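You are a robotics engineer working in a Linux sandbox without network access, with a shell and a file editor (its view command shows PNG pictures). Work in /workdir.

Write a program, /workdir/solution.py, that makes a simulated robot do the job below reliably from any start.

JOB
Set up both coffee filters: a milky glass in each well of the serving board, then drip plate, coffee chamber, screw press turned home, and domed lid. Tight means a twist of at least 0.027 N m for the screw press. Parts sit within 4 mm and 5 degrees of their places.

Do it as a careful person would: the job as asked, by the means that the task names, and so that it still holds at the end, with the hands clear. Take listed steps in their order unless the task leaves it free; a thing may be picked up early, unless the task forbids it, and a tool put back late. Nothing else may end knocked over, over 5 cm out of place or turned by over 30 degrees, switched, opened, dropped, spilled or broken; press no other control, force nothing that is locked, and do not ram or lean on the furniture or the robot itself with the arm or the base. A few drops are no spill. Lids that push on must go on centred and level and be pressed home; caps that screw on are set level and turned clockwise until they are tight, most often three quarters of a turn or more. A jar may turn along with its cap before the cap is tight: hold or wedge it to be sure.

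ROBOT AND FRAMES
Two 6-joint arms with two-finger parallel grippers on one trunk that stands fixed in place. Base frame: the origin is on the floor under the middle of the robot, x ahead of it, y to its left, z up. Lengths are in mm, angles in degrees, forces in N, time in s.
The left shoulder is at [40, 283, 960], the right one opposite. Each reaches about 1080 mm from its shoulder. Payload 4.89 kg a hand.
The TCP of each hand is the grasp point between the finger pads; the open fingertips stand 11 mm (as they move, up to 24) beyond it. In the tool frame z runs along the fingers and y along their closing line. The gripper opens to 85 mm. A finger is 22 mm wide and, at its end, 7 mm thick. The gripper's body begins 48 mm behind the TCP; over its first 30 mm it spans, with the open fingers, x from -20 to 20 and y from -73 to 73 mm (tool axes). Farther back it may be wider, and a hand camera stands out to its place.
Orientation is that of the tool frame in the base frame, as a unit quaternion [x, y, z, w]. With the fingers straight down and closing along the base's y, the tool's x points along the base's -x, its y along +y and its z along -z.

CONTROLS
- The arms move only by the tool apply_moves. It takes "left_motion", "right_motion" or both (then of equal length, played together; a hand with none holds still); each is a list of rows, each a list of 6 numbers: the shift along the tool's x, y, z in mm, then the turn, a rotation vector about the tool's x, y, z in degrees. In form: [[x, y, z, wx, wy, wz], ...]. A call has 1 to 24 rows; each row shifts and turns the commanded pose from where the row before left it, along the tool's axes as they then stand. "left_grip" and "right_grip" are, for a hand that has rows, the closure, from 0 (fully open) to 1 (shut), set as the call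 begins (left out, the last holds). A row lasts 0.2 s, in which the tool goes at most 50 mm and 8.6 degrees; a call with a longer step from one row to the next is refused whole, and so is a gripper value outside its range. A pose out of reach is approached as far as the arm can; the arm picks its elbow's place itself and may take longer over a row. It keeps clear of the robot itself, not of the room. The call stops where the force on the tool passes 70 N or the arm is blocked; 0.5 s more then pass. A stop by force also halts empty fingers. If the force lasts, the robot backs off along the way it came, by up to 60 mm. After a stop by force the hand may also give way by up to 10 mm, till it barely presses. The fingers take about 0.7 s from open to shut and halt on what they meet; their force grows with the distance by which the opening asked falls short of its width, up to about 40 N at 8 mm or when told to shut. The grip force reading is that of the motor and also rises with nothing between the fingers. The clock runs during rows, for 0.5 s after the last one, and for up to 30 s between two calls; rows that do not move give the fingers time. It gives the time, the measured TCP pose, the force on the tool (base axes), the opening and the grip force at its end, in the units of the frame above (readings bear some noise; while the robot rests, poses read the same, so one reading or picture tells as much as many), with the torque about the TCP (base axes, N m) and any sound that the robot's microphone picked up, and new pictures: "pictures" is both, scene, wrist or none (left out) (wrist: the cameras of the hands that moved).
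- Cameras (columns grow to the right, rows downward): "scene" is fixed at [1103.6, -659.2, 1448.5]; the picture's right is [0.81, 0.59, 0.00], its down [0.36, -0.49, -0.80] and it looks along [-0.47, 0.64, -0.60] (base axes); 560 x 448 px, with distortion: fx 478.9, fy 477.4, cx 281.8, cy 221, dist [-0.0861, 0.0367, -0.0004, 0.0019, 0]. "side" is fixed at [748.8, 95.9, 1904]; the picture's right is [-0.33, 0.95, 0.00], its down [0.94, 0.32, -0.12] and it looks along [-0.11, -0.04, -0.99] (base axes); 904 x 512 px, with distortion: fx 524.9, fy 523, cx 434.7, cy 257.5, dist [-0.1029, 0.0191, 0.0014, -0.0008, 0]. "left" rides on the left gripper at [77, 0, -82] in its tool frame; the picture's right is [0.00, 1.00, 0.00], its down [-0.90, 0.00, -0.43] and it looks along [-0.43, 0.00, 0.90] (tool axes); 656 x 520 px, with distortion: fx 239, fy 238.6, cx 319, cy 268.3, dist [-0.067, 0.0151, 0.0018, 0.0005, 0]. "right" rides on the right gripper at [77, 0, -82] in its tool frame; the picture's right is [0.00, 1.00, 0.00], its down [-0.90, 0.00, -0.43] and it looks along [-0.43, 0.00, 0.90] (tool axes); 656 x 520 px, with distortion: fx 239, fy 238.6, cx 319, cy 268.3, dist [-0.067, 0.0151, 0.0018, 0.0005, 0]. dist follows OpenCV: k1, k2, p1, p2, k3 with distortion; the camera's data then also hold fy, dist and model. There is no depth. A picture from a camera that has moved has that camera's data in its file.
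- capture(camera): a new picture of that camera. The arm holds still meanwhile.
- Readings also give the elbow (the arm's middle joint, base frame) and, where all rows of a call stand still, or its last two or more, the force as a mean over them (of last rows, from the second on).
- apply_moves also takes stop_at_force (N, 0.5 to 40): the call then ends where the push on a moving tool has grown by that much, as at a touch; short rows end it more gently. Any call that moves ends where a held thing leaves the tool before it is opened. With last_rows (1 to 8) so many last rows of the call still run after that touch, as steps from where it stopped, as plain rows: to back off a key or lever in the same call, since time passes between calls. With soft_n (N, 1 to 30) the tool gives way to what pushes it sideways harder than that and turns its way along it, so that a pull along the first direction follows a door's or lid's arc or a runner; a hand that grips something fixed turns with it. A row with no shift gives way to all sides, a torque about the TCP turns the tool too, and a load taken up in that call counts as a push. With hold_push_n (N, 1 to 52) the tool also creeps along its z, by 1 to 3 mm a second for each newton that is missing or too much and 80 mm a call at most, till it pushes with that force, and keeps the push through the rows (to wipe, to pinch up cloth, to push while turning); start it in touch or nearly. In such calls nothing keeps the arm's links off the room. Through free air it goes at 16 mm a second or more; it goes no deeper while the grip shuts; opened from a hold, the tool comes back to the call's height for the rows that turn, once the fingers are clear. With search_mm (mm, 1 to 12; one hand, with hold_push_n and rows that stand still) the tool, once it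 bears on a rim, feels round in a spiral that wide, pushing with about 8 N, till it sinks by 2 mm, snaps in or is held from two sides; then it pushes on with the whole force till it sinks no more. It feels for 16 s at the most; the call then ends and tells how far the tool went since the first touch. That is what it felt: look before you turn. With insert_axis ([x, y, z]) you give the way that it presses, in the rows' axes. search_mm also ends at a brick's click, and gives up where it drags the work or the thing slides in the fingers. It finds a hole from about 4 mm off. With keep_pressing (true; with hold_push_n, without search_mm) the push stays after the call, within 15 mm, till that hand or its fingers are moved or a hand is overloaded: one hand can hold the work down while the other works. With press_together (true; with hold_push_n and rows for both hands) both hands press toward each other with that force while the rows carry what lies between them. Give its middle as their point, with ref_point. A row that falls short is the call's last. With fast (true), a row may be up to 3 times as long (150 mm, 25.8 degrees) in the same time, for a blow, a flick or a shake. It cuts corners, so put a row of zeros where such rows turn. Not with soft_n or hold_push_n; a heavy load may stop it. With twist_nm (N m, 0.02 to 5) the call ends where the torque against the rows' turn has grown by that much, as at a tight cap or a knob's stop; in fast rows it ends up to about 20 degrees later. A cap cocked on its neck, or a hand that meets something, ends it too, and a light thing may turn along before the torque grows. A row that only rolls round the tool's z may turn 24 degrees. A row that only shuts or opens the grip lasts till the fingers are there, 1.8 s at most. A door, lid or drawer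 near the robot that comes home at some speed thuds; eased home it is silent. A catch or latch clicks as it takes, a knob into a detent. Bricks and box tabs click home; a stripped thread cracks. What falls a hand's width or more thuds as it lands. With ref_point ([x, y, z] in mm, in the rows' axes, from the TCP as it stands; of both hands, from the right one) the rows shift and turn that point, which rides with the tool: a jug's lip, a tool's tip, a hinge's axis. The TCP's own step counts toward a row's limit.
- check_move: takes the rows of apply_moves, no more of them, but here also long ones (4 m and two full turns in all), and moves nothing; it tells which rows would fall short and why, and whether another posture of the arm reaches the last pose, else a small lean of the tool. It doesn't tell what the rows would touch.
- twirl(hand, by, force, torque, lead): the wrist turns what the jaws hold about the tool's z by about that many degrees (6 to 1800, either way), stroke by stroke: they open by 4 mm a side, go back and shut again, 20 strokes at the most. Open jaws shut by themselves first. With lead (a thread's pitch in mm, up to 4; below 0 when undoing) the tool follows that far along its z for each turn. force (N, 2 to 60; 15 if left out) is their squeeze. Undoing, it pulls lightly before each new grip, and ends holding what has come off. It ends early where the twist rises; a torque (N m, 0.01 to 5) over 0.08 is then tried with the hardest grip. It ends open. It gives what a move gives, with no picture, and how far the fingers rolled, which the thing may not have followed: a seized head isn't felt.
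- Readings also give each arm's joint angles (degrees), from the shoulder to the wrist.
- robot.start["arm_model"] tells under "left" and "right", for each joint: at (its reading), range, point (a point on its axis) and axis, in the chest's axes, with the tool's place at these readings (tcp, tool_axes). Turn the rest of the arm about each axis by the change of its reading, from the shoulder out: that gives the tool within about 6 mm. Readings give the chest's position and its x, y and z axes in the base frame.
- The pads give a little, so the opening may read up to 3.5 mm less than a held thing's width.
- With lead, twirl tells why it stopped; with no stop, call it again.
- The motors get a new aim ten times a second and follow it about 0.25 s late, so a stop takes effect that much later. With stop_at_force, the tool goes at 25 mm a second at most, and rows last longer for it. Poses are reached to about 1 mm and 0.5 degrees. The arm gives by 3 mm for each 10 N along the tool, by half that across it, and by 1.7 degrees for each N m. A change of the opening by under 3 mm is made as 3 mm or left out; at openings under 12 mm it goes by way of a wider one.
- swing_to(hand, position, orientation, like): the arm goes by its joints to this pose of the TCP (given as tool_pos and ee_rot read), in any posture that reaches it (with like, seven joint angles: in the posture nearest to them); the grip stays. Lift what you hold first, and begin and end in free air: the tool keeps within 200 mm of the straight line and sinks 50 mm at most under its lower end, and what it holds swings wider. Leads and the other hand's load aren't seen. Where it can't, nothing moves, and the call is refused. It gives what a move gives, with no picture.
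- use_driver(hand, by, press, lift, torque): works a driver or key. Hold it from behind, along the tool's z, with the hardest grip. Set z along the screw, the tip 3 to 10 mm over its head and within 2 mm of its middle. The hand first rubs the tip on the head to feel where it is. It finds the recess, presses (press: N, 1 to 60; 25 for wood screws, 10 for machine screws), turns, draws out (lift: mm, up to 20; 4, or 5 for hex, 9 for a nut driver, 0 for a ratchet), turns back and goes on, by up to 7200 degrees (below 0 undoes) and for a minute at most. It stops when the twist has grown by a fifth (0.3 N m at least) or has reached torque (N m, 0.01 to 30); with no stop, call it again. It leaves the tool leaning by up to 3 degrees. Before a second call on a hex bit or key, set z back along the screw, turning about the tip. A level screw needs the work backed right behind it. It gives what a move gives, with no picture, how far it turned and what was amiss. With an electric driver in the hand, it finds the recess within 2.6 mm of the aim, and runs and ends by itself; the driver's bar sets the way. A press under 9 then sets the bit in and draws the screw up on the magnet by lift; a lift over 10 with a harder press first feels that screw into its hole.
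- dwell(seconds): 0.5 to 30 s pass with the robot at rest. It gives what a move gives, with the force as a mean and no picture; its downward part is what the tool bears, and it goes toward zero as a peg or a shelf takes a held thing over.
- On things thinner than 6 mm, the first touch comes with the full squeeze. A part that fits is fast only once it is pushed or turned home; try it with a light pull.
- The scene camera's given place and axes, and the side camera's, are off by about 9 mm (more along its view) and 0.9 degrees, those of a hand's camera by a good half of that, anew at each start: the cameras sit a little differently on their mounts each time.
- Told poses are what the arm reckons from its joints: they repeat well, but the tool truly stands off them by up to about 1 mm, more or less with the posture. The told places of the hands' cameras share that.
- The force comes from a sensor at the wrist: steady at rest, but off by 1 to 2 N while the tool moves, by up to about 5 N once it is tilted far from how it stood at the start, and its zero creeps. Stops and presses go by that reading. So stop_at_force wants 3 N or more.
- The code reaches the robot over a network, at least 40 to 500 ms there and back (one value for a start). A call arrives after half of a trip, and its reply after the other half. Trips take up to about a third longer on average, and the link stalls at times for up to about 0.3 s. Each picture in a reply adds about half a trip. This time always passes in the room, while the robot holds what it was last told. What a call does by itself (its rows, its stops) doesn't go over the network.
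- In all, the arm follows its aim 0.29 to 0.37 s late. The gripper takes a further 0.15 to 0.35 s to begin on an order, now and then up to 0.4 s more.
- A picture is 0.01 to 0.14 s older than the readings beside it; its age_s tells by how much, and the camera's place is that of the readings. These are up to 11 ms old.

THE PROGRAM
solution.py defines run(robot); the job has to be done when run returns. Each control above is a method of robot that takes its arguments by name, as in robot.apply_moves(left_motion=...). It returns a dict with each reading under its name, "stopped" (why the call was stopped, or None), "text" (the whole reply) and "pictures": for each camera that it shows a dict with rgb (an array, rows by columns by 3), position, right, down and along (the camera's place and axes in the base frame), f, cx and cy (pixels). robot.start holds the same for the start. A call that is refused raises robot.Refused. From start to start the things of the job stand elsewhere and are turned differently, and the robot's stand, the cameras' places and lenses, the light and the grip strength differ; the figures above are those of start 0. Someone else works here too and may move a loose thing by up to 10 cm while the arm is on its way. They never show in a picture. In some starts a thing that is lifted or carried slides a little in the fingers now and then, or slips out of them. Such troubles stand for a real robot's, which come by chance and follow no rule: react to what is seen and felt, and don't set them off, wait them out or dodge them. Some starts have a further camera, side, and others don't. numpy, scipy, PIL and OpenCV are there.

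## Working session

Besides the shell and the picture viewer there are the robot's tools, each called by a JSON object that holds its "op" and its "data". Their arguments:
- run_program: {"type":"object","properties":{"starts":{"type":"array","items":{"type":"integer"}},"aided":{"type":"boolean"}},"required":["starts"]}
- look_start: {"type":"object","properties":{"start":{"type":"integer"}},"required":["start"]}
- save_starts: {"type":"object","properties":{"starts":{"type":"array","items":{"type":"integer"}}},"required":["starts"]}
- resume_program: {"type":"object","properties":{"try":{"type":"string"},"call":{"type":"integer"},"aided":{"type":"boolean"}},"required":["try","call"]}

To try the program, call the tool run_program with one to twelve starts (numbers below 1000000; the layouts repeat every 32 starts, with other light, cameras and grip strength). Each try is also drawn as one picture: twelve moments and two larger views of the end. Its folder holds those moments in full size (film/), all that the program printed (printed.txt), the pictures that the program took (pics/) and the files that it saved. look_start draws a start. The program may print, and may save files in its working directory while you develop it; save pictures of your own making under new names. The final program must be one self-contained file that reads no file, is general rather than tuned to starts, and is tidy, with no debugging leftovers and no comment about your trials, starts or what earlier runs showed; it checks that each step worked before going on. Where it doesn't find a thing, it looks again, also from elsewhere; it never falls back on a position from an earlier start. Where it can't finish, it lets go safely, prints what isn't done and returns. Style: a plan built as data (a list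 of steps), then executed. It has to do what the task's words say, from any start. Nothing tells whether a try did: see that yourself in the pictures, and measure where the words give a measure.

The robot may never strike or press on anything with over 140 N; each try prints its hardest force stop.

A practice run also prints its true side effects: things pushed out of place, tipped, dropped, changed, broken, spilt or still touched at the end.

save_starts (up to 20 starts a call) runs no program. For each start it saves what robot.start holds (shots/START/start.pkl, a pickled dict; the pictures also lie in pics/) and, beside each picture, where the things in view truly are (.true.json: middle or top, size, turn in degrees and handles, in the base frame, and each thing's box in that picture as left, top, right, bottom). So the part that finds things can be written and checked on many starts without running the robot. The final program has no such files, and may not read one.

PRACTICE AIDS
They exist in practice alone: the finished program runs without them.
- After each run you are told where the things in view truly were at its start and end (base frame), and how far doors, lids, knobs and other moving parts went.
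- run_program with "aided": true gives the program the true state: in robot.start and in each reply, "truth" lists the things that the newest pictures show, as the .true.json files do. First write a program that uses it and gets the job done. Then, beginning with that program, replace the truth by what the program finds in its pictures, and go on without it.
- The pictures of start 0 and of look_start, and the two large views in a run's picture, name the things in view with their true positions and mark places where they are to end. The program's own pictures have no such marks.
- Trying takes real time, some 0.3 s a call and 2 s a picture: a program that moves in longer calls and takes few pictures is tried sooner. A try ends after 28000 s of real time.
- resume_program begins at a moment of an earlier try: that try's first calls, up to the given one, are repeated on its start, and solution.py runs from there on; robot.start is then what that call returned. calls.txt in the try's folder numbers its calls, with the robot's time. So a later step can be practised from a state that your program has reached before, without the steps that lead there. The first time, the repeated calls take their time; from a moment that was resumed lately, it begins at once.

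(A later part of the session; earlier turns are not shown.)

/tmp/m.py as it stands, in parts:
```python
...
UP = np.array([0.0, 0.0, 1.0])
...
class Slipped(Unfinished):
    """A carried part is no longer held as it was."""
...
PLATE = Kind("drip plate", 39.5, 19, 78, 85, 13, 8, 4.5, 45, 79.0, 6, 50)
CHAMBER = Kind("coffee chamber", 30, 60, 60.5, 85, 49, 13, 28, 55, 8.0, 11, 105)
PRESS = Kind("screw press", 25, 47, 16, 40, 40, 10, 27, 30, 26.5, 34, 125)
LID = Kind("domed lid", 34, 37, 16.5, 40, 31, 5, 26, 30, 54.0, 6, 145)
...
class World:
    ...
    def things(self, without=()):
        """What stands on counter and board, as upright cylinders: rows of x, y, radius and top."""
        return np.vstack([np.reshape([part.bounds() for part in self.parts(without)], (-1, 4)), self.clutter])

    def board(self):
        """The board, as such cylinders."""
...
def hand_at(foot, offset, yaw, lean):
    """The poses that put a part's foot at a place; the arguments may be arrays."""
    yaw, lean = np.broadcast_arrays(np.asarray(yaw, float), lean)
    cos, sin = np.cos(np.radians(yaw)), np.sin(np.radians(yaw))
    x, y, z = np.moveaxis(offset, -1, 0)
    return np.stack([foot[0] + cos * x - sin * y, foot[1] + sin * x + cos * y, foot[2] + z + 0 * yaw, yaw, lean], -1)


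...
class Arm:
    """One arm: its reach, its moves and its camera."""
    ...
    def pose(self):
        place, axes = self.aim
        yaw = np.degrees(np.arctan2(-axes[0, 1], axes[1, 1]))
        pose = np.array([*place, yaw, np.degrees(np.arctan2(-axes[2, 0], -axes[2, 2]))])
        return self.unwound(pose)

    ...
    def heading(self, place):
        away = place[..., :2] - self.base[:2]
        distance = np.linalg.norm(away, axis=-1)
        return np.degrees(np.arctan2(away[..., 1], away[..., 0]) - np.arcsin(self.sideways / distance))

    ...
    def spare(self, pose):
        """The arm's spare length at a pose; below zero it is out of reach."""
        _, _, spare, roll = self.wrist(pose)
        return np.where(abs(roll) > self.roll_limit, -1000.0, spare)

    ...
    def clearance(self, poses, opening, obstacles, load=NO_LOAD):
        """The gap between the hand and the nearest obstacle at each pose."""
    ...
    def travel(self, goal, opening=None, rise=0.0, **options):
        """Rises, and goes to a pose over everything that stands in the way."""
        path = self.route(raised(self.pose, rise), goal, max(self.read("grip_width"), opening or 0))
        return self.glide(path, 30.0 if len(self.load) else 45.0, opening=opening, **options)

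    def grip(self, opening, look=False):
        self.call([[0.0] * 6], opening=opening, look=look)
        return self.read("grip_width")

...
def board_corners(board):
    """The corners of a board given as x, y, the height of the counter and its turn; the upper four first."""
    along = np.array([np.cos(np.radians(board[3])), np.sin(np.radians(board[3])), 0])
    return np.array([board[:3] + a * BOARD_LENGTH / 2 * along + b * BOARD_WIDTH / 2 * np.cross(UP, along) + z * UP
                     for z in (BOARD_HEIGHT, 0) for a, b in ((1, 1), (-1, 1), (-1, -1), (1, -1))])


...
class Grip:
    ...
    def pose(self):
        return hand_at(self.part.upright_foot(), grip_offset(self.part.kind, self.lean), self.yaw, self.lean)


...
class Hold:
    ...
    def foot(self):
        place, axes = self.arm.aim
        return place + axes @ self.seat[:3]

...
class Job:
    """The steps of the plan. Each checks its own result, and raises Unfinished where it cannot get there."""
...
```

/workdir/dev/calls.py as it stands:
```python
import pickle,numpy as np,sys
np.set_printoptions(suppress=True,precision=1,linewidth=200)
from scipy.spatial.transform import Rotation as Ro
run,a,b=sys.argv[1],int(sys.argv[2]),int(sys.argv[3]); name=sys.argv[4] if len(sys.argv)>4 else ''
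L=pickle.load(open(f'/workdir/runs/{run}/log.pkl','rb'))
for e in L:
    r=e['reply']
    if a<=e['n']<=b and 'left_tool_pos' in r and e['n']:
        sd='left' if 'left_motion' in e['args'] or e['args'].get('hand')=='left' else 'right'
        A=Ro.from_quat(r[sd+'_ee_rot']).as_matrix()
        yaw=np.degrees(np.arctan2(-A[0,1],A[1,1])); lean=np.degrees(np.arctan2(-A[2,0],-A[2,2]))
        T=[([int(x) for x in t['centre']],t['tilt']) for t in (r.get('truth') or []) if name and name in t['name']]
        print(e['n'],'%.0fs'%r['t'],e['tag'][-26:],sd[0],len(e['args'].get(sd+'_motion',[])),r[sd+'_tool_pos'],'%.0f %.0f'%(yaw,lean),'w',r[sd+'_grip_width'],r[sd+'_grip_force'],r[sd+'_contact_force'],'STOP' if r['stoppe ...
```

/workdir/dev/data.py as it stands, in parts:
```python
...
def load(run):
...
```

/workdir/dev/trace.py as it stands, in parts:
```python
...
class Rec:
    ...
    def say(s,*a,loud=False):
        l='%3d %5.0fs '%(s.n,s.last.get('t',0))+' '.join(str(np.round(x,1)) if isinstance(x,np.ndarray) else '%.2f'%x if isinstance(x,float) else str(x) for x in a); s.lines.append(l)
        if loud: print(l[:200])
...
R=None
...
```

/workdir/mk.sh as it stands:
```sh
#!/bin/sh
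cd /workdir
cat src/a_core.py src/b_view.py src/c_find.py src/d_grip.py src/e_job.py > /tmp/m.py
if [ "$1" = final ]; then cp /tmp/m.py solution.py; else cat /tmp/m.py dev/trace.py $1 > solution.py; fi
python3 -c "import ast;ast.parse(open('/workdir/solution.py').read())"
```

{"op": "run_program", "data": {"starts": [9,6], "aided": true}}

```text
start 9: the program ran to its end; ended at 658 s after 270 calls; force stops 0; side effects: none; picture: runs/023_start9/film.png
truly, at the start (base frame, mm): milky glass middle [837.0, 209.0, 842.0], turned -175.0 degrees; drip plate middle [780.0, 431.0, 809.0], turned -151.0 degrees; coffee chamber middle [728.0, 297.0, 830.0], turned 131.0 degrees; domed lid middle [697.0, 183.0, 818.0], turned 158.0 degrees; milky glass middle [808.0, -152.0, 842.0], turned -96.0 degrees; drip plate middle [786.0, -267.0, 809.0], turned -101.0 degrees; coffee chamber middle [621.0, -269.0, 830.0], turned 99.0 degrees; domed lid middle [705.0, -158.0, 818.0], turned 98.0 degrees; screw press middle [681.0, 83.0, 823.0], turned -153.0 degrees; screw press middle [674.0, -59.0, 823.0], turned -169.0 degrees; serving board middle [805.0, 40.0, 809.0], turned -90.0 degrees
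truly, at the end (base frame, mm): milky glass middle [806.0, 96.0, 850.0], turned 175.0 degrees; drip plate middle [804.0, 98.0, 896.0], turned 177.0 degrees; coffee chamber middle [805.0, 98.0, 925.0], turned 93.0 degrees; domed lid middle [805.0, 97.0, 968.0], turned 153.0 degrees; milky glass middle [805.0, -18.0, 850.0], turned -87.0 degrees; drip plate middle [804.0, -18.0, 896.0], turned -132.0 degrees; coffee chamber middle [805.0, -19.0, 925.0], turned 66.0 degrees; domed lid middle [805.0, -19.0, 968.0], turned 105.0 degrees; screw press middle [805.0, 98.0, 940.0], turned 176.0 degrees; screw press middle [805.0, -19.0, 940.0], turned 156.0 degrees
truly, parts that move: utensil drawer slides from 0 (shut) to 315 (open) mm: 0 at the start, 0 to 0 on the way, 0 at the end; spoon drawer slides from 0 (shut) to 315 (open) mm: 0 at the start, 0 to 0 on the way, 0 at the end
171   444s    support screw press 0.39 true [-0.9  0.4  5.8] 1
171   444s    SLID [-0.7  0.   5.4 -0.7] 0.68
172   447s    support screw press 0.66 true [-1.6  0.5  5.8] 1
Both filters are set up.

start 6: the program ran to its end; ended at 675 s after 273 calls; force stops 0; side effects: none; picture: runs/023_start6/film.png
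truly, at the start (base frame, mm): milky glass middle [831.0, 122.0, 842.0], turned -132.0 degrees; drip plate middle [804.0, 244.0, 809.0], turned 173.0 degrees; coffee chamber middle [819.0, 381.0, 830.0], turned 12.0 degrees; domed lid middle [693.0, 202.0, 818.0], turned -11.0 degrees; milky glass middle [748.0, -220.0, 842.0], turned 174.0 degrees; drip plate middle [826.0, -352.0, 809.0], turned -123.0 degrees; coffee chamber middle [708.0, -375.0, 830.0], turned -114.0 degrees; domed lid middle [649.0, -263.0, 818.0], turned 131.0 degrees; screw press middle [696.0, 9.0, 823.0], turned 45.0 degrees; screw press middle [684.0, -108.0, 823.0], turned 162.0 degrees; serving board middle [805.0, -60.0, 809.0], turned -90.0 degrees
truly, at the end (base frame, mm): milky glass middle [805.0, -2.0, 850.0], turned -141.0 degrees; drip plate middle [804.0, -2.0, 896.0], turned 136.0 degrees; coffee chamber middle [805.0, -2.0, 925.0], turned -13.0 degrees; domed lid middle [805.0, -1.0, 968.0], turned -9.0 degrees; milky glass middle [804.0, -118.0, 850.0], turned 180.0 degrees; drip plate middle [803.0, -117.0, 896.0], turned -173.0 degrees; coffee chamber middle [804.0, -118.0, 925.0], turned -161.0 degrees; domed lid middle [804.0, -118.0, 968.0], turned 142.0 degrees; screw press middle [805.0, -2.0, 940.0], turned 14.0 degrees; screw press middle [804.0, -118.0, 940.0], turned 109.0 degrees
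truly, parts that move: utensil drawer slides from 0 (shut) to 315 (open) mm: 0 at the start, 0 to 0 on the way, 0 at the end; spoon drawer slides from 0 (shut) to 315 (open) mm: 0 at the start, 0 to 0 on the way, 0 at the end
 26   121s    support milky glass 0.48 true [-0.2  0.2 -0.2] 1
 85   268s    SLID [ 1.5 -0.  -1.  -0.4] 0.95
Both filters are set up.
```

```bash
cd /workdir; cat > dev/x_drop2.py <<'E'
# practice only: lets go of the first part of each kind over the board's edge, to exercise the recovery
_sight=Job.sight_seat; _dropped=set()
def _sight_drop(job,stack):
    hold=job.hold; arm=hold.arm
    if hold.kind not in _dropped:
        _dropped.add(hold.kind)
        rng=np.random.default_rng(int(job.board[0]*1000)%9973+R.n)
        c=board_corners(job.board)[:4]; best=None
        for _ in range(200):
            i=rng.integers(4); t=c[i]+rng.random()*(c[(i+1)%4]-c[i]); t=t+(t-job.board[:3])/np.linalg.norm(t-job.board[:3])*rng.uniform(2,12)*[1,1,0]
            goal=hand_at(t+rng.uniform(15,50)*UP,hold.offset,arm.heading(t),hold.lean)
            room=arm.clearance(goal[None],85,job.world.things(),arm.load)[0]
            if room>6 and arm.spare(goal)>5:
                d=np.linalg.norm(t-hold.part.foot)*rng.uniform(0.5,1.5)
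                if best is None or d<best[0]: best=d,goal
        if best:
            arm.travel(best[1],rise=30); arm.grip(85)
            R.say('LET GO',hold.kind.name,hold.foot(),loud=True)
            raise Slipped('test')
    _sight(job,stack)
Job.sight_seat=_sight_drop
E
./mk.sh dev/x_drop2.py
```

```text
(no output)
```

{"op": "run_program", "data": {"starts": [0,4,9], "aided": true}}

```text
start 0: the program ran to its end; ended at 904 s after 333 calls; force stops 0; side effects: none; picture: runs/024_start0/film.png
truly, at the start (base frame, mm): milky glass middle [752.0, 178.0, 842.0], turned -2.0 degrees; drip plate middle [885.0, 375.0, 809.0], turned 99.0 degrees; coffee chamber middle [722.0, 335.0, 830.0], turned -16.0 degrees; domed lid middle [899.0, 199.0, 818.0], turned 177.0 degrees; milky glass middle [715.0, -110.0, 842.0], turned -57.0 degrees; drip plate middle [834.0, -310.0, 809.0], turned 38.0 degrees; coffee chamber middle [704.0, -320.0, 830.0], turned -93.0 degrees; domed lid middle [709.0, -213.0, 818.0], turned 77.0 degrees; screw press middle [740.0, -4.0, 823.0], turned 11.0 degrees; screw press middle [753.0, 88.0, 823.0], turned 11.0 degrees; serving board middle [855.0, -10.0, 809.0], turned -90.0 degrees
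truly, at the end (base frame, mm): milky glass middle [854.0, 47.0, 850.0], turned -11.0 degrees; drip plate middle [855.0, 48.0, 896.0], turned 34.0 degrees; coffee chamber middle [855.0, 47.0, 925.0], turned -94.0 degrees; domed lid middle [855.0, 47.0, 968.0], turned 166.0 degrees; milky glass middle [855.0, -69.0, 850.0], turned -93.0 degrees; drip plate middle [854.0, -69.0, 896.0], turned 14.0 degrees; coffee chamber middle [856.0, -68.0, 925.0], turned -112.0 degrees; domed lid middle [856.0, -68.0, 968.0], turned 86.0 degrees; screw press middle [856.0, -68.0, 940.0], turned -53.0 degrees; screw press middle [855.0, 47.0, 940.0], turned -45.0 degrees
truly, parts that move: utensil drawer slides from 0 (shut) to 315 (open) mm: 0 at the start, 0 to 0 on the way, 0 at the end; spoon drawer slides from 0 (shut) to 315 (open) mm: 0 at the start, 0 to 0 on the way, 0 at the end
 26   121s LET GO milky glass [803.5 -75.9 849.7]
 35   158s   searched milky glass [723.9 -76.2 828.5] 86.98 err [-0.1 -0.2 -0.5] tilt 87
 35   158s   turnover right 57.52 [694.9 -75.3 836.2  -1.6  45. ] [ 740.3 -112.9  871.7  -30.7  -40. ]
 41   180s !! set_part/carry_to/pick/stand_up stopped in row 11 (right hand): the force on the tool changed by as much as was asked; the commanded pose now lies on the row's line, as far along as the 
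 50   218s   searched milky glass [ 736.6 -110.   842.1] 0.00 err [ 0.6 -0.   0.1] tilt 0
128   420s LET GO screw press [ 807.8 -124.9  847.1]
137   453s   searched screw press [ 809.2 -134.4  833.1] 33.80 err [ 0.2 -0.4 -0.9] tilt 34
137   453s   turnover right 12.18 [ 809.1 -148.5  860.3   89.3   20. ] [ 827.5 -197.   853.5   51.4  -15. ]
143   472s !! set_part/carry_to/pick/stand_up stopped in row 11 (right hand): the force on the tool changed by as much as was asked; the commanded pose now lies on the row's line, as far along as the 
152   506s   searched screw press [ 824.5 -200.9  823.1] 0.00 err [0.5 0.1 0.1] tilt 0
157   520s    support screw press 0.41 true [ 0.3 -0.2  1.3] 0
157   520s    SLID [-0.5 -0.   3.7 -1.1] 0.64
232   679s    support screw press 0.46 true [ 0.2  0.5 -0.2] 1
Both filters are set up.

start 4: the program ran to its end; ended at 929 s after 320 calls; force stops 0; side effects: none; picture: runs/024_start4/film.png
truly, at the start (base frame, mm): milky glass middle [877.0, 173.0, 842.0], turned -33.0 degrees; drip plate middle [845.0, 307.0, 809.0], turned -122.0 degrees; coffee chamber middle [733.0, 327.0, 830.0], turned 116.0 degrees; domed lid middle [694.0, 200.0, 818.0], turned 59.0 degrees; milky glass middle [858.0, -190.0, 842.0], turned 91.0 degrees; drip plate middle [897.0, -298.0, 809.0], turned -29.0 degrees; coffee chamber middle [739.0, -318.0, 830.0], turned -106.0 degrees; domed lid middle [768.0, -183.0, 818.0], turned 10.0 degrees; screw press middle [731.0, 96.0, 823.0], turned 9.0 degrees; screw press middle [716.0, -4.0, 823.0], turned 131.0 degrees; serving board middle [855.0, -10.0, 809.0], turned -90.0 degrees
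truly, at the end (base frame, mm): milky glass middle [855.0, 48.0, 850.0], turned -43.0 degrees; drip plate middle [855.0, 47.0, 896.0], turned -157.0 degrees; coffee chamber middle [856.0, 48.0, 925.0], turned 67.0 degrees; domed lid middle [856.0, 48.0, 968.0], turned 50.0 degrees; milky glass middle [855.0, -70.0, 850.0], turned -116.0 degrees; drip plate middle [856.0, -68.0, 896.0], turned -93.0 degrees; coffee chamber middle [856.0, -69.0, 925.0], turned -168.0 degrees; domed lid middle [856.0, -69.0, 968.0], turned 16.0 degrees; screw press middle [856.0, 48.0, 940.0], turned -17.0 degrees; screw press middle [856.0, -69.0, 940.0], turned 61.0 degrees
truly, parts that move: utensil drawer slides from 0 (shut) to 315 (open) mm: 0 at the start, 0 to 0 on the way, 0 at the end; spoon drawer slides from 0 (shut) to 315 (open) mm: 0 at the start, 0 to 0 on the way, 0 at the end
 26   127s LET GO milky glass [ 894.7 -118.1  848.8]
 35   165s   searched milky glass [ 895.1 -202.2  827.8] 86.61 err [ 0.1  0.8 -1.2] tilt 87
 35   165s   turnover right 350.41 [ 895.2 -223.9  838.3   90.2   -5. ] [ 889.2 -182.5  838.   -37.9   -5. ]
 41   186s !! set_part/carry_to/pick/stand_up stopped in row 11 (right hand): the force on the tool changed by as much as was asked; the commanded pose now lies on the row's line, as far along as the 
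 50   225s   searched milky glass [ 903.1 -198.2  827.6] 87.00 err [ 0.1  0.8 -1.4] tilt 87
 50   225s   turnover right 47.00 [ 880.7 -180.8  835.9  142.2  -40. ] [ 886.  -188.1  870.5   67.1   45. ]
 56   248s !! set_part/carry_to/pick/stand_up stopped in row 11 (right hand): the force on the tool changed by as much as was asked; the commanded pose now lies on the row's line, as far along as the 
 65   288s   searched milky glass [ 887.7 -182.1  841.5] 0.00 err [-0.3  0.9 -0.5] tilt 0
 68   297s    again milky glass None [ 887.8 -181.8  799. ] err [-0.2  1.2 -0.5] tilt 0
 69   300s   reach False right cost 0.00 [ 887.8 -181.8  875.8    7.1    0. ]
 74   313s    support milky glass 0.44 true [ 0.1 -0.2 -0.2] 1
 74   313s    SLID [ 2.4  0.  -0.6  1.4] 0.75
122   444s    support coffee chamber 0.11 true [-0.3 -0.2  3.8] 0
122   444s    SLID [ 2.8 -0.   2.7 -0.9] 0.95
123   448s    support coffee chamber 0.98 true [-0.5  0.3  4.1] 0
Both filters are set up.

start 9: the program ran to its end; ended at 938 s after 352 calls; force stops 0; side effects: none; picture: runs/024_start9/film.png
truly, at the start (base frame, mm): milky glass middle [837.0, 209.0, 842.0], turned -175.0 degrees; drip plate middle [780.0, 431.0, 809.0], turned -151.0 degrees; coffee chamber middle [728.0, 297.0, 830.0], turned 131.0 degrees; domed lid middle [697.0, 183.0, 818.0], turned 158.0 degrees; milky glass middle [808.0, -152.0, 842.0], turned -96.0 degrees; drip plate middle [786.0, -267.0, 809.0], turned -101.0 degrees; coffee chamber middle [621.0, -269.0, 830.0], turned 99.0 degrees; domed lid middle [705.0, -158.0, 818.0], turned 98.0 degrees; screw press middle [681.0, 83.0, 823.0], turned -153.0 degrees; screw press middle [674.0, -59.0, 823.0], turned -169.0 degrees; serving board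 middle [805.0, 40.0, 809.0], turned -90.0 degrees
truly, at the end (base frame, mm): milky glass middle [806.0, 97.0, 850.0], turned 174.0 degrees; drip plate middle [805.0, 96.0, 896.0], turned 95.0 degrees; coffee chamber middle [805.0, 96.0, 925.0], turned 29.0 degrees; domed lid middle [804.0, 97.0, 968.0], turned 148.0 degrees; milky glass middle [806.0, -18.0, 850.0], turned -129.0 degrees; drip plate middle [805.0, -18.0, 896.0], turned -109.0 degrees; coffee chamber middle [805.0, -18.0, 925.0], turned 89.0 degrees; domed lid middle [805.0, -18.0, 968.0], turned 122.0 degrees; screw press middle [805.0, 96.0, 940.0], turned 96.0 degrees; screw press middle [805.0, -18.0, 940.0], turned 137.0 degrees
truly, parts that move: utensil drawer slides from 0 (shut) to 315 (open) mm: 0 at the start, 0 to 0 on the way, 0 at the end; spoon drawer slides from 0 (shut) to 315 (open) mm: 0 at the start, 0 to 0 on the way, 0 at the end
 25   115s LET GO milky glass [778.4 -69.6 852.2]
 32   129s   MOVED domed lid [ 704.7 -157.8  799.7] [ 665.3 -171.3  799.7] err [-0.7  0.7  0.2] tilt 0
 34   152s   searched milky glass [ 819.7 -167.6  827.4] 86.58 err [-0.3  0.4 -1.6] tilt 87
 34   152s   turnover right 45.81 [ 819.3 -196.1  835.9  -90.8  -40. ] [ 800.5 -151.2  871.3   -5.    45. ]
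 40   174s !! set_part/carry_to/pick/stand_up stopped in row 11 (right hand): the force on the tool changed by as much as was asked; the commanded pose now lies on the row's line, as far along as the 
 49   211s   searched milky glass [ 809.2 -154.4  842.2] 0.00 err [-0.8  0.6  0.2] tilt 0
114   370s !! set_part/carry_to/put/sight_seat/look_from stopped in row 6 (left hand): the held thing left the tool; the commanded pose is now the measured one []
121   384s   MOVED coffee chamber [782.  218.4 799.7] [736.7 282.3 799.7] err [-1.3  0.3 -0.3] tilt 0
123   402s   searched coffee chamber [736.  282.3 829.7] 0.00 err [-2.   0.3 -0.3] tilt 0
141   447s LET GO screw press [756.9 -73.2 860.1]
150   480s   searched screw press [749.7 -83.3 832.6] 37.53 err [-1.3 -0.3 -0.4] tilt 39
150   480s   turnover right 12.55 [744.  -97.2 859.3  67.6  20. ] [ 773.3 -146.3  853.6   25.8  -15. ]
156   499s !! set_part/carry_to/pick/stand_up stopped in row 11 (right hand): the force on the tool changed by as much as was asked; the commanded pose now lies on the row's line, as far along as the 
165   533s   searched screw press [ 770.6 -147.2  823.2] 0.00 err [-1.4  0.8  0.2] tilt 0
245   706s    support screw press 0.32 true [-0.1 -0.2  5.7] 0
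245   706s   lowered False [ 0.3  0.3 46.2] seat [800.8  96.5 921.2] yaw -14.06
246   708s    support screw press 0.32 true [ 0.3 -0.1  5.8] 0
246   708s    SLID [ 0.9 -0.   3.3 -1.1] 0.82
247   711s    support screw press 0.59 true [-0.5 -0.3  6.4] 1
333   889s    again domed lid None [695.8 183.3 799.7] err [-60.2 -52.7   0.2] tilt 0
334   891s   reach False left cost 0.00 [695.8 183.3 850.1  -9.1   0. ]
335   892s   MOVED domed lid [695.8 183.3 799.7] [755.6 237.2 799.7] err [-0.4  1.2  0.2] tilt 0
335   892s   reach False left cost 0.00 [755.6 237.2 850.1  -9.    0. ]
Both filters are set up.
```

View /workdir/runs/024_start4/film.png

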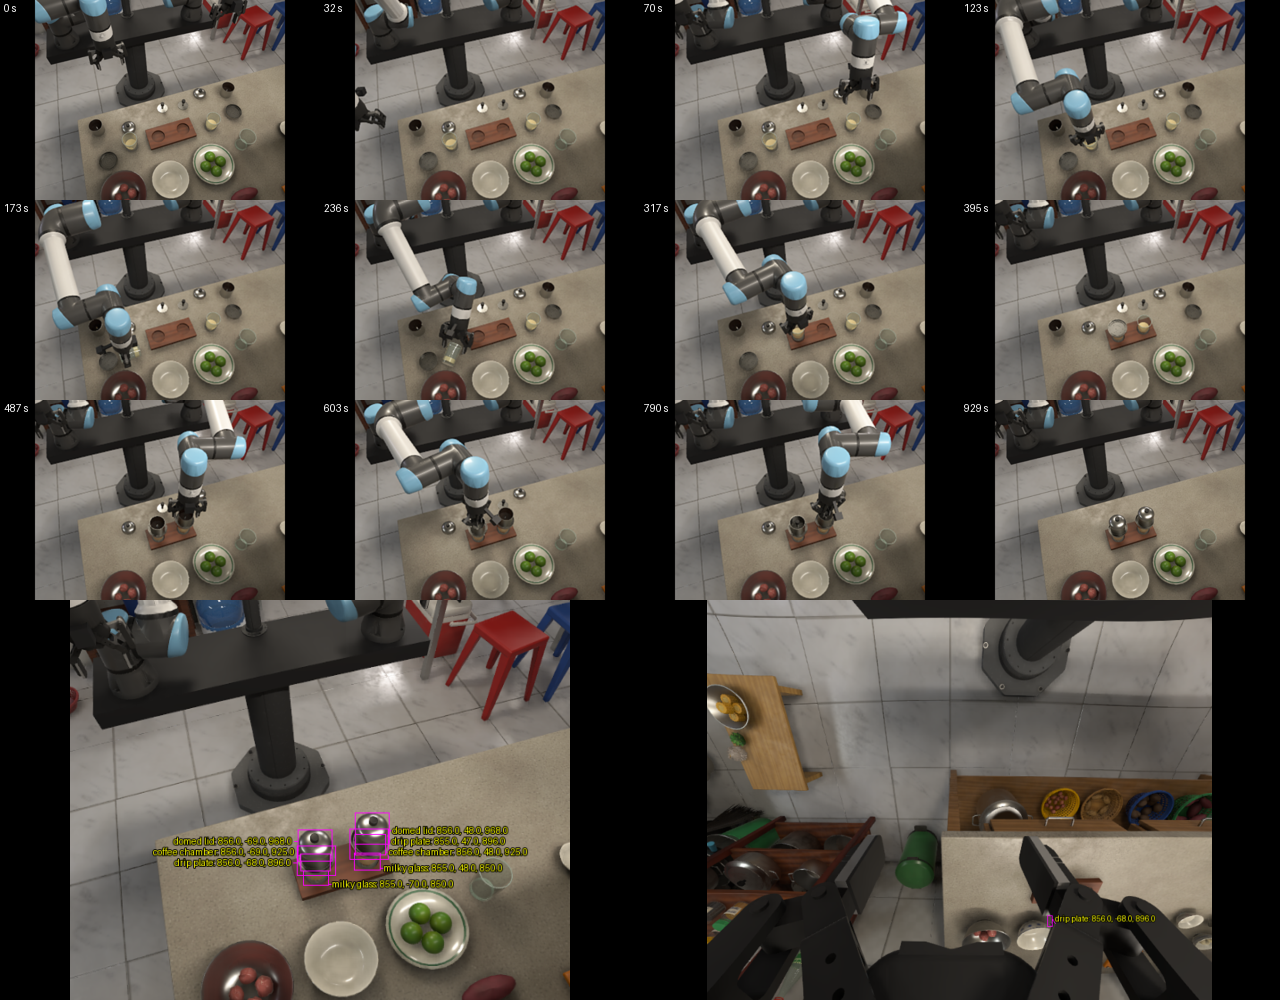

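```bash
cd /workdir; grep -h "max rss" runs/024*/trace.txt runs/023*/trace.txt; cat > dev/x_drop3.py <<'E'
# practice only: lets go of parts at a random point of their first carry, to exercise the recovery
_glide=Arm.glide; _sight=Job.sight_seat; _dropped=set(); _armed=[]
def _glide_drop(arm,path,pace=40.0,**o):
    if _armed and len(arm.load):
        rng=np.random.default_rng(int(arm.pose[0]*1000)%9973+R.n); hold=_armed.pop()
        path=np.array(path); way=np.r_[0,np.cumsum(np.linalg.norm(np.diff(path[:,:3],axis=0),axis=1))]
        cut=max(2,np.searchsorted(way,rng.uniform(0.1,0.95)*way[-1]))
        _glide(arm,path[:cut],pace); arm.grip(85)
        R.say('LET GO',hold.kind.name,hold.foot(),loud=True)
        raise Slipped('test')
    return _glide(arm,path,pace,**o)
def _sight_drop(job,stack):
    if job.hold.part not in _dropped and job.hold.kind in DROP_KINDS:
        _dropped.add(job.hold.part); _armed.append(job.hold)
    _sight(job,stack)
DROP_KINDS=(PLATE,CHAMBER,PRESS,LID)
Job.sight_seat=_sight_drop; Arm.glide=_glide_drop
E
./mk.sh dev/x_drop3.py
```

```text
333   904s max rss MB 411 cpu 123.30
320   929s max rss MB 403 cpu 109.85
352   938s max rss MB 402 cpu 137.38
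273   675s max rss MB 403 cpu 49.19
270   658s max rss MB 402 cpu 48.82
```

{"op": "run_program", "data": {"starts": [1,2,3], "aided": true}}

```text
start 1: the program ran to its end; ended at 1136 s after 416 calls; force stops 0; side effects: none; picture: runs/025_start1/film.png
truly, at the start (base frame, mm): milky glass middle [807.0, -146.0, 842.0], turned 22.0 degrees; drip plate middle [947.0, -36.0, 809.0], turned -16.0 degrees; coffee chamber middle [1026.0, -167.0, 830.0], turned 34.0 degrees; domed lid middle [740.0, -26.0, 818.0], turned 170.0 degrees; milky glass middle [448.0, -186.0, 842.0], turned 104.0 degrees; drip plate middle [332.0, -175.0, 809.0], turned 171.0 degrees; coffee chamber middle [347.0, -48.0, 830.0], turned -14.0 degrees; domed lid middle [478.0, -78.0, 818.0], turned 80.0 degrees; screw press middle [896.0, -199.0, 823.0], turned 18.0 degrees; screw press middle [643.0, -42.0, 823.0], turned -42.0 degrees; mixing bowl middle [570.0, -350.0, 827.0], turned -180.0 degrees; pork piece middle [417.0, -349.0, 825.0], turned 90.0 degrees; pork piece middle [390.0, -378.0, 824.0], turned 0.0 degrees; pork bowl middle [390.0, -350.0, 833.0], turned -180.0 degrees; lime half middle [728.0, -340.0, 821.0], turned -90.0 degrees; lime half middle [760.0, -371.0, 820.0], turned 0.0 degrees
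truly, at the end (base frame, mm): milky glass middle [700.0, -154.0, 850.0], turned 22.0 degrees; drip plate middle [699.0, -156.0, 896.0], turned 171.0 degrees; coffee chamber middle [699.0, -156.0, 925.0], turned -123.0 degrees; domed lid middle [740.0, -26.0, 818.0], turned 170.0 degrees; milky glass middle [585.0, -155.0, 850.0], turned 112.0 degrees; drip plate middle [584.0, -155.0, 896.0], turned 155.0 degrees; coffee chamber middle [583.0, -155.0, 925.0], turned -109.0 degrees; domed lid middle [673.0, -221.0, 818.0], turned 46.0 degrees; screw press middle [699.0, -156.0, 940.0], turned -159.0 degrees; screw press middle [583.0, -155.0, 940.0], turned 11.0 degrees; pork piece middle [417.0, -349.0, 825.0], turned 90.0 degrees; pork piece middle [390.0, -378.0, 824.0], turned 0.0 degrees; pork bowl middle [390.0, -350.0, 833.0], turned -180.0 degrees; pork piece middle [390.0, -322.0, 824.0], turned -180.0 degrees; pork piece middle [362.0, -350.0, 824.0], turned -90.0 degrees; mixing bowl middle [570.0, -350.0, 827.0], turned -180.0 degrees
truly, parts that move: utensil drawer slides from 0 (shut) to 315 (open) mm: 0 at the start, 0 to 0 on the way, 0 at the end
 459.7 -102.4  870.4]
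115   350s   confirm coffee chamber 0.49 [ 588.7 -159.   868.8] 9.11
117   357s   confirm coffee chamber 0.54 [ 409.7 -192.   850.5] 98.86
117   357s   searched coffee chamber [ 409.7 -192.   850.5] 98.86 err [10.7 -8.  20.5] tilt 89
117   357s   turnover right 54.67 [ 397.5 -182.8  855.5  -36.8   50. ] [ 400.2 -168.6  844.9   18.   -45. ]
132   412s   searched coffee chamber [ 372.3 -177.8  831.1] 88.93 err [ 1.3 -1.8  1.1] tilt 89
132   412s   turnover left 55.58 [ 376.1 -189.3  840.   -71.7  -25. ] [ 403.7 -165.2  844.3  -48.2   50. ]
145   459s   searched coffee chamber [ 372.3 -177.9  830.9] 88.89 err [ 1.3 -1.9  0.9] tilt 89
145   459s   turnover right 73.25 [ 375.9 -188.6  840.2  108.4   20. ] [ 366.8 -148.4  843.6   66.6  -55. ]
151   478s !! set_part/carry_to/pick/stand_up stopped in row 9 (right hand): the force on the tool changed by as much as was asked; the commanded pose now lies on the row's line, as far along as the t
160   511s   searched coffee chamber [ 362.4 -152.5  830. ] 0.00 err [ 1.4 -1.5  0. ] tilt 0
180   562s LET GO coffee chamber [ 956.2 -181.4  861. ]
188   579s   MOVED coffee chamber [ 956.2 -181.4  800. ] [ 988.9 -162.4  800. ] err [ 1.9 -1.4  0. ] tilt 0
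190   598s   searched coffee chamber [ 988.3 -162.7  830. ] 0.00 err [ 1.3 -1.7  0. ] tilt 0
208   640s LET GO screw press [ 633.6 -102.5  920. ]
218   677s   searched screw press [621.2 -52.3 816.4] 105.13 err [ 1.2 -2.3  1.4] tilt 109
218   677s   turnover right 71.39 [615.8 -27.7 827.1 -77.6  40. ] [584.5 -49.1 849.3   8.5 -50. ]
224   700s !! set_part/carry_to/pick/stand_up stopped in row 11 (right hand): the force on the tool changed by as much as was asked; the commanded pose now lies on the row's line, as far along as the 
233   734s   searched screw press [581.  -50.  823.5] 0.00 err [ 2.  -1.   0.5] tilt 0
315   899s LET GO screw press [ 828.6 -191.9  897.1]
324   932s   searched screw press [ 829.1 -191.6  823.5] 0.00 err [ 1.1 -1.6  0.5] tilt 0
405  1096s !! set_part/carry_to/put/sight_seat/look_from/grip None ['heard: thud']
405  1096s LET GO domed lid [ 625.9 -178.8  978.1]
415  1133s   confirm domed lid 0.58 [ 682.4 -222.7  845. ] 19.09
415  1133s   searched domed lid [ 682.4 -222.7  845. ] 19.09 err [ 9.4 -1.7 27. ] tilt 180
Could not set the domed lid of filter 1: the domed lid has fallen where no hand has the reach and the room to stand it up.
Not done: set the domed lid of filter 1; set the domed lid of filter 2; inspect both filters.

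start 2: the program ran to its end; ended at 566 s after 182 calls; force stops 0; side effects: none; picture: runs/025_start2/film.png
truly, at the start (base frame, mm): milky glass middle [892.0, 227.0, 842.0], turned -102.0 degrees; drip plate middle [824.0, 347.0, 809.0], turned 61.0 degrees; coffee chamber middle [708.0, 349.0, 830.0], turned 28.0 degrees; domed lid middle [718.0, 133.0, 818.0], turned -56.0 degrees; milky glass middle [891.0, -202.0, 842.0], turned -100.0 degrees; drip plate middle [888.0, -325.0, 809.0], turned 170.0 degrees; coffee chamber middle [725.0, -310.0, 830.0], turned 151.0 degrees; domed lid middle [792.0, -175.0, 818.0], turned -162.0 degrees; screw press middle [712.0, -52.0, 823.0], turned -160.0 degrees; screw press middle [729.0, 31.0, 823.0], turned 96.0 degrees; serving board middle [855.0, -10.0, 809.0], turned -90.0 degrees
truly, at the end (base frame, mm): milky glass middle [854.0, 47.0, 850.0], turned -115.0 degrees; drip plate middle [853.0, 46.0, 896.0], turned 47.0 degrees; coffee chamber middle [853.0, 46.0, 925.0], turned -1.0 degrees; domed lid middle [718.0, 133.0, 818.0], turned -56.0 degrees; milky glass middle [855.0, -69.0, 850.0], turned -90.0 degrees; drip plate middle [856.0, -69.0, 896.0], turned 167.0 degrees; coffee chamber middle [858.0, -69.0, 925.0], turned 174.0 degrees; domed lid middle [792.0, -175.0, 818.0], turned -162.0 degrees; screw press middle [792.0, -15.0, 815.0], turned 164.0 degrees; screw press middle [729.0, 31.0, 823.0], turned 96.0 degrees
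truly, parts that move: utensil drawer slides from 0 (shut) to 315 (open) mm: 0 at the start, 0 to 0 on the way, 0 at the end; spoon drawer slides from 0 (shut) to 315 (open) mm: 0 at the start, 0 to 0 on the way, 0 at the end
 25   117s !! set_part/carry_to/put/sight_seat/look_from stopped in row 6 (right hand): the held thing left the tool; the commanded pose is now the measured one []
 32   131s   MOVED milky glass [ 897.9 -128.9  799.3] [ 893.3 -191.2  799.3] err [ 1.3 -1.2 -0.2] tilt 0
 34   152s   searched milky glass [ 893.3 -191.2  841.8] 0.00 err [ 1.3 -1.2 -0.2] tilt 0
 64   226s LET GO drip plate [ 892.8 -254.7  862.7]
 71   239s   MOVED drip plate [ 892.8 -254.7  799.3] [ 893.6 -271.4  799.3] err [ 1.6 -1.4 -0.2] tilt 0
 73   255s   searched drip plate [ 893.5 -271.1  808.8] 0.00 err [ 1.5 -1.1 -0.2] tilt 0
 91   299s LET GO drip plate [864.6 220.1 875.4]
 98   312s   MOVED drip plate [864.6 220.1 799.3] [863.2 200.5 799.3] err [ 0.2 -0.5 -0.2] tilt 0
100   329s   searched drip plate [862.9 200.6 808.8] 0.00 err [-0.1 -0.4 -0.2] tilt 0
105   343s    support drip plate 0.36 true [ 0.3 -0.6  0.9] 2
105   343s    SLID [-0.4 -0.   0.2 -1.7] 0.88
118   373s LET GO coffee chamber [ 742.2 -292.8  836.7]
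125   387s   MOVED coffee chamber [ 742.2 -292.8  799.3] [ 768.6 -316.   799.3] err [ 0.6 -1.  -0.7] tilt 0
127   405s   searched coffee chamber [ 768.1 -316.1  829.3] 0.00 err [ 0.1 -1.1 -0.7] tilt 0
132   419s    support coffee chamber 0.17 true [ 2.  -0.2 -0.1] 2
132   419s    SLID [ 1.7  0.  -1.1 -1.8] 0.96
145   452s !! set_part/carry_to/put/sight_seat/look_from/grip None ['heard: thud']
145   452s LET GO coffee chamber [885.5 125.8 931.5]
152   465s   MOVED coffee chamber [885.5 125.8 799.3] [908.2 203.2 799.3] err [ 0.2  0.2 -0.7] tilt 0
154   484s   searched coffee chamber [907.4 203.6 829.3] 0.00 err [-0.6  0.6 -0.7] tilt 0
172   530s !! set_part/carry_to/put/sight_seat/look_from/grip None ['heard: thud']
172   530s LET GO screw press [792.8 -61.4 968.3]
181   562s   searched screw press [792.8 -15.5 814.1] 110.61 err [ 0.8 -0.5 -0.9] tilt 109
Could not set the screw press of filter 1: the screw press has fallen where no hand has the reach and the room to stand it up.
Not done: set the screw press of filter 1; turn the screw press of filter 1 home; set the screw press of filter 2; turn the screw press of filter 2 home; set the domed lid of filter 1; set the domed lid of filter 2; inspect both filters.

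start 3: the program ran to its end; ended at 313 s after 98 calls; force stops 0; side effects: none; picture: runs/025_start3/film.png
truly, at the start (base frame, mm): milky glass middle [845.0, 185.0, 842.0], turned -64.0 degrees; drip plate middle [868.0, 319.0, 809.0], turned -162.0 degrees; coffee chamber middle [718.0, 372.0, 830.0], turned 16.0 degrees; domed lid middle [725.0, 160.0, 818.0], turned 133.0 degrees; milky glass middle [835.0, -169.0, 842.0], turned -93.0 degrees; drip plate middle [899.0, -272.0, 809.0], turned -78.0 degrees; coffee chamber middle [726.0, -338.0, 830.0], turned 83.0 degrees; domed lid middle [740.0, -203.0, 818.0], turned -158.0 degrees; screw press middle [706.0, 15.0, 823.0], turned -97.0 degrees; screw press middle [700.0, -91.0, 823.0], turned -43.0 degrees; juice glass middle [1000.0, 265.0, 848.0], turned -90.0 degrees
truly, at the end (base frame, mm): milky glass middle [854.0, 48.0, 850.0], turned -74.0 degrees; drip plate middle [916.0, 490.0, 809.0], turned 143.0 degrees; coffee chamber middle [718.0, 372.0, 830.0], turned 16.0 degrees; domed lid middle [725.0, 160.0, 818.0], turned 133.0 degrees; milky glass middle [856.0, -68.0, 850.0], turned -82.0 degrees; drip plate middle [857.0, -68.0, 896.0], turned -68.0 degrees; coffee chamber middle [726.0, -338.0, 830.0], turned 83.0 degrees; domed lid middle [740.0, -203.0, 818.0], turned -158.0 degrees; screw press middle [706.0, 15.0, 823.0], turned -97.0 degrees; screw press middle [700.0, -91.0, 823.0], turned -43.0 degrees
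truly, parts that move: utensil drawer slides from 0 (shut) to 315 (open) mm: 0 at the start, 0 to 0 on the way, 0 at the end; spoon drawer slides from 0 (shut) to 315 (open) mm: 0 at the start, 0 to 0 on the way, 0 at the end
 21   105s   MOVED milky glass [ 835.1 -168.7  799.9] [ 927.4 -174.8  799.9] err [0.4 0.2 0.4] tilt 0
 21   105s   reach False right cost 0.00 [ 927.4 -174.8  876.7    8.5    0. ]
 36   142s    again milky glass None [845.2 185.5 799.9] err [0.2 0.5 0.4] tilt 0
 37   144s   reach False left cost 2.60 [845.2 185.5 876.7  -7.2   0. ]
 55   186s LET GO drip plate [ 899.4 -160.2  905.4]
 62   198s   MOVED drip plate [ 899.4 -160.2  799.9] [ 906.3 -227.2  799.9] err [ 0.3 -0.2  0.4] tilt 0
 64   214s   searched drip plate [ 906.2 -227.2  809.4] 0.00 err [ 0.2 -0.2  0.4] tilt 0
 82   257s LET GO drip plate [877.7 265.4 953.9]
 91   285s   confirm drip plate 0.40 [991.8 161.  794.1] 54.71
 97   309s   confirm drip plate 0.57 [1180.1  361.2  827.4] 38.58
 97   309s   searched drip plate [1180.1  361.2  827.4] 38.58 err [ 264.1 -128.8   18.4] tilt 180
Could not set the drip plate of filter 2: the drip plate has fallen where no hand has the reach and the room to stand it up.
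Not done: set the drip plate of filter 2; set the coffee chamber of filter 1; set the coffee chamber of filter 2; set the screw press of filter 1; turn the screw press of filter 1 home; set the screw press of filter 2; turn the screw press of filter 2 home; set the domed lid of filter 1; set the domed lid of filter 2; inspect both filters.
```

```bash
cd /workdir; cat > /tmp/s1.py <<'E'
import pickle,glob,numpy as np
np.set_printoptions(suppress=True,precision=0,linewidth=200)
n=0
for f in sorted(glob.glob('runs/*/log.pkl')):
    L=pickle.load(open(f,'rb')); n+=1
    for a,e in zip(L,L[1:]):
        r=e['reply']
        if r.get('stopped') and 'left the tool' in r['stopped']:
            sd='left' if 'left_motion' in e['args'] else 'right'
            p0=np.array(a['reply'][sd+'_tool_pos']); p1=np.array(r[sd+'_tool_pos'])
            print(f[5:-8],e['n'],e.get('step'),r['stopped'][:18],'of',len(e['args'][sd+'_motion']),'rise %.0f'%(p1-p0)[2],'way %.0f'%np.linalg.norm((p1-p0)[:2]))
print(n)
E
python3 /tmp/s1.py; grep -h "LET GO\|searched" runs/025_start1/trace.txt | head -8
```

```text
 49   166s LET GO drip plate [ 456.7 -192.7  870.7]
 59   198s   searched drip plate [ 428.9 -216.3  809.5] 0.00 err [ 1.9 -1.3  0.5] tilt 0
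 78   246s LET GO drip plate [ 805.8 -120.5  897.7]
 87   274s   searched drip plate [ 805.1 -113.5  809.5] 0.00 err [ 2.1 -1.5  0.5] tilt 0
105   316s LET GO coffee chamber [ 459.7 -102.4  870.4]
117   357s   searched coffee chamber [ 409.7 -192.   850.5] 98.86 err [10.7 -8.  20.5] tilt 89
132   412s   searched coffee chamber [ 372.3 -177.8  831.1] 88.93 err [ 1.3 -1.8  1.1] tilt 89
145   459s   searched coffee chamber [ 372.3 -177.9  830.9] 88.89 err [ 1.3 -1.9  0.9] tilt 89Traceback (most recent call last):
  File "/tmp/s1.py", line 7, in <module>
    r=e['reply']
      ~^^^^^^^^^
KeyError: 'reply'
```

```bash
cd /workdir; sed -i "s/r=e\['reply'\]/r=e.get('reply') or {}/" /tmp/s1.py; python3 /tmp/s1.py; python3 dev/calls.py 025_start1 117 147 chamber | cut -c1-190 | grep -v look_at
```

```text
016_start6 37 set the milky glass of filter 2 stopped in row 6 ( of 9 rise 48 way 91
019_start9 36 set the milky glass of filter 2 stopped in row 9 ( of 10 rise 52 way 117
022_start6 36 drop coffee chamber edge stopped in row 8 ( of 15 rise 93 way 92
022_start6 60 drop domed lid edge stopped in row 14  of 14 rise 40 way 146
024_start9 114 set the coffee chamber of filter 2 stopped in row 6 ( of 15 rise 72 way 98
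025_start2 25 set the milky glass of filter 1 stopped in row 6 ( of 9 rise 46 way 73
44
118 366s to/pick/stand_up/look_from r 17 [396.6, -181.5, 916.6] -37 50 w 77.1 0.1 [0.9, -2.1, 0.0]  [([1026, -167, 830], 0), ([399, -184, 830], 89)]
119 369s art/carry_to/pick/stand_up r 13 [396.5, -181.3, 855.8] -37 50 w 77.1 0.0 [1.8, -2.4, -0.3]  
120 371s arry_to/pick/stand_up/grip r 1 [396.4, -181.3, 855.9] -37 50 w 60.0 38.5 [1.3, -1.9, 0.0]  
121 376s art/carry_to/pick/stand_up r 20 [399.3, -167.0, 905.2] 18 -45 w 60.0 38.1 [1.3, 1.5, -0.7]  
122 377s art/carry_to/pick/stand_up r 3 [399.4, -167.1, 870.6] 18 -45 w 60.0 37.9 [1.6, 1.2, -0.6]  
123 380s art/carry_to/pick/stand_up r 11 [399.3, -167.1, 840.5] 18 -45 w 60.0 38.6 [0.9, 1.3, -0.6]  
124 381s arry_to/pick/stand_up/grip r 1 [399.3, -167.1, 840.5] 18 -45 w 76.8 0.1 [0.6, 1.2, 0.2]  
125 383s _to/pick/stand_up/withdraw r 6 [399.2, -167.1, 900.5] 18 -45 w 76.8 0.1 [0.9, 1.6, -0.3]  
126 384s _to/pick/stand_up/withdraw r 3 [399.6, -167.5, 915.7] 18 -45 w 84.9 0.1 [1.2, 1.2, -0.2]  [([1026, -167, 830], 0), ([371, -176, 830], 89)]
133 419s ick/stand_up/make_way/park r 10 [430.2, -377.4, 1059.1] 0 -0 w 84.9 0.1 [0.0, -0.2, 0.1]  
134 423s to/pick/stand_up/look_from l 18 [377.9, -166.9, 906.1] -69 -24 w 77.1 0.1 [-0.5, 1.7, -1.2]  [([1026, -167, 830], 0), ([371, -176, 830], 89)]
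135 424s art/carry_to/pick/stand_up l 14 [377.8, -166.8, 905.0] -69 -24 w 77.1 0.1 [-0.6, 1.5, -0.8]  
136 425s arry_to/pick/stand_up/grip l 1 [377.7, -166.8, 905.0] -69 -24 w 77.1 0.0 [-0.4, 1.5, -0.9]  
137 426s _to/pick/stand_up/withdraw l 6 [378.3, -166.6, 965.3] -69 -24 w 77.1 0.1 [-0.2, 1.5, -1.4]  
138 428s _to/pick/stand_up/withdraw l 3 [378.2, -166.6, 979.9] -69 -24 w 85.2 0.1 [-0.8, 1.7, -1.7]  [([1026, -167, 830], 0), ([371, -176, 830], 89)]
139 432s nd_up/search/make_way/park l 15 [431.5, 378.1, 1059.9] -0 0 w 85.2 0.1 [-0.2, 0.5, -0.9]  
146 466s to/pick/stand_up/look_from r 12 [375.3, -187.5, 900.9] 108 20 w 76.8 0.1 [-0.3, 0.1, 0.4]  [([1026, -167, 830], 0), ([371, -176, 830], 89)]
147 469s art/carry_to/pick/stand_up r 12 [375.3, -187.3, 840.7] 108 20 w 76.8 0.1 [-0.2, 0.6, 0.4]  
```

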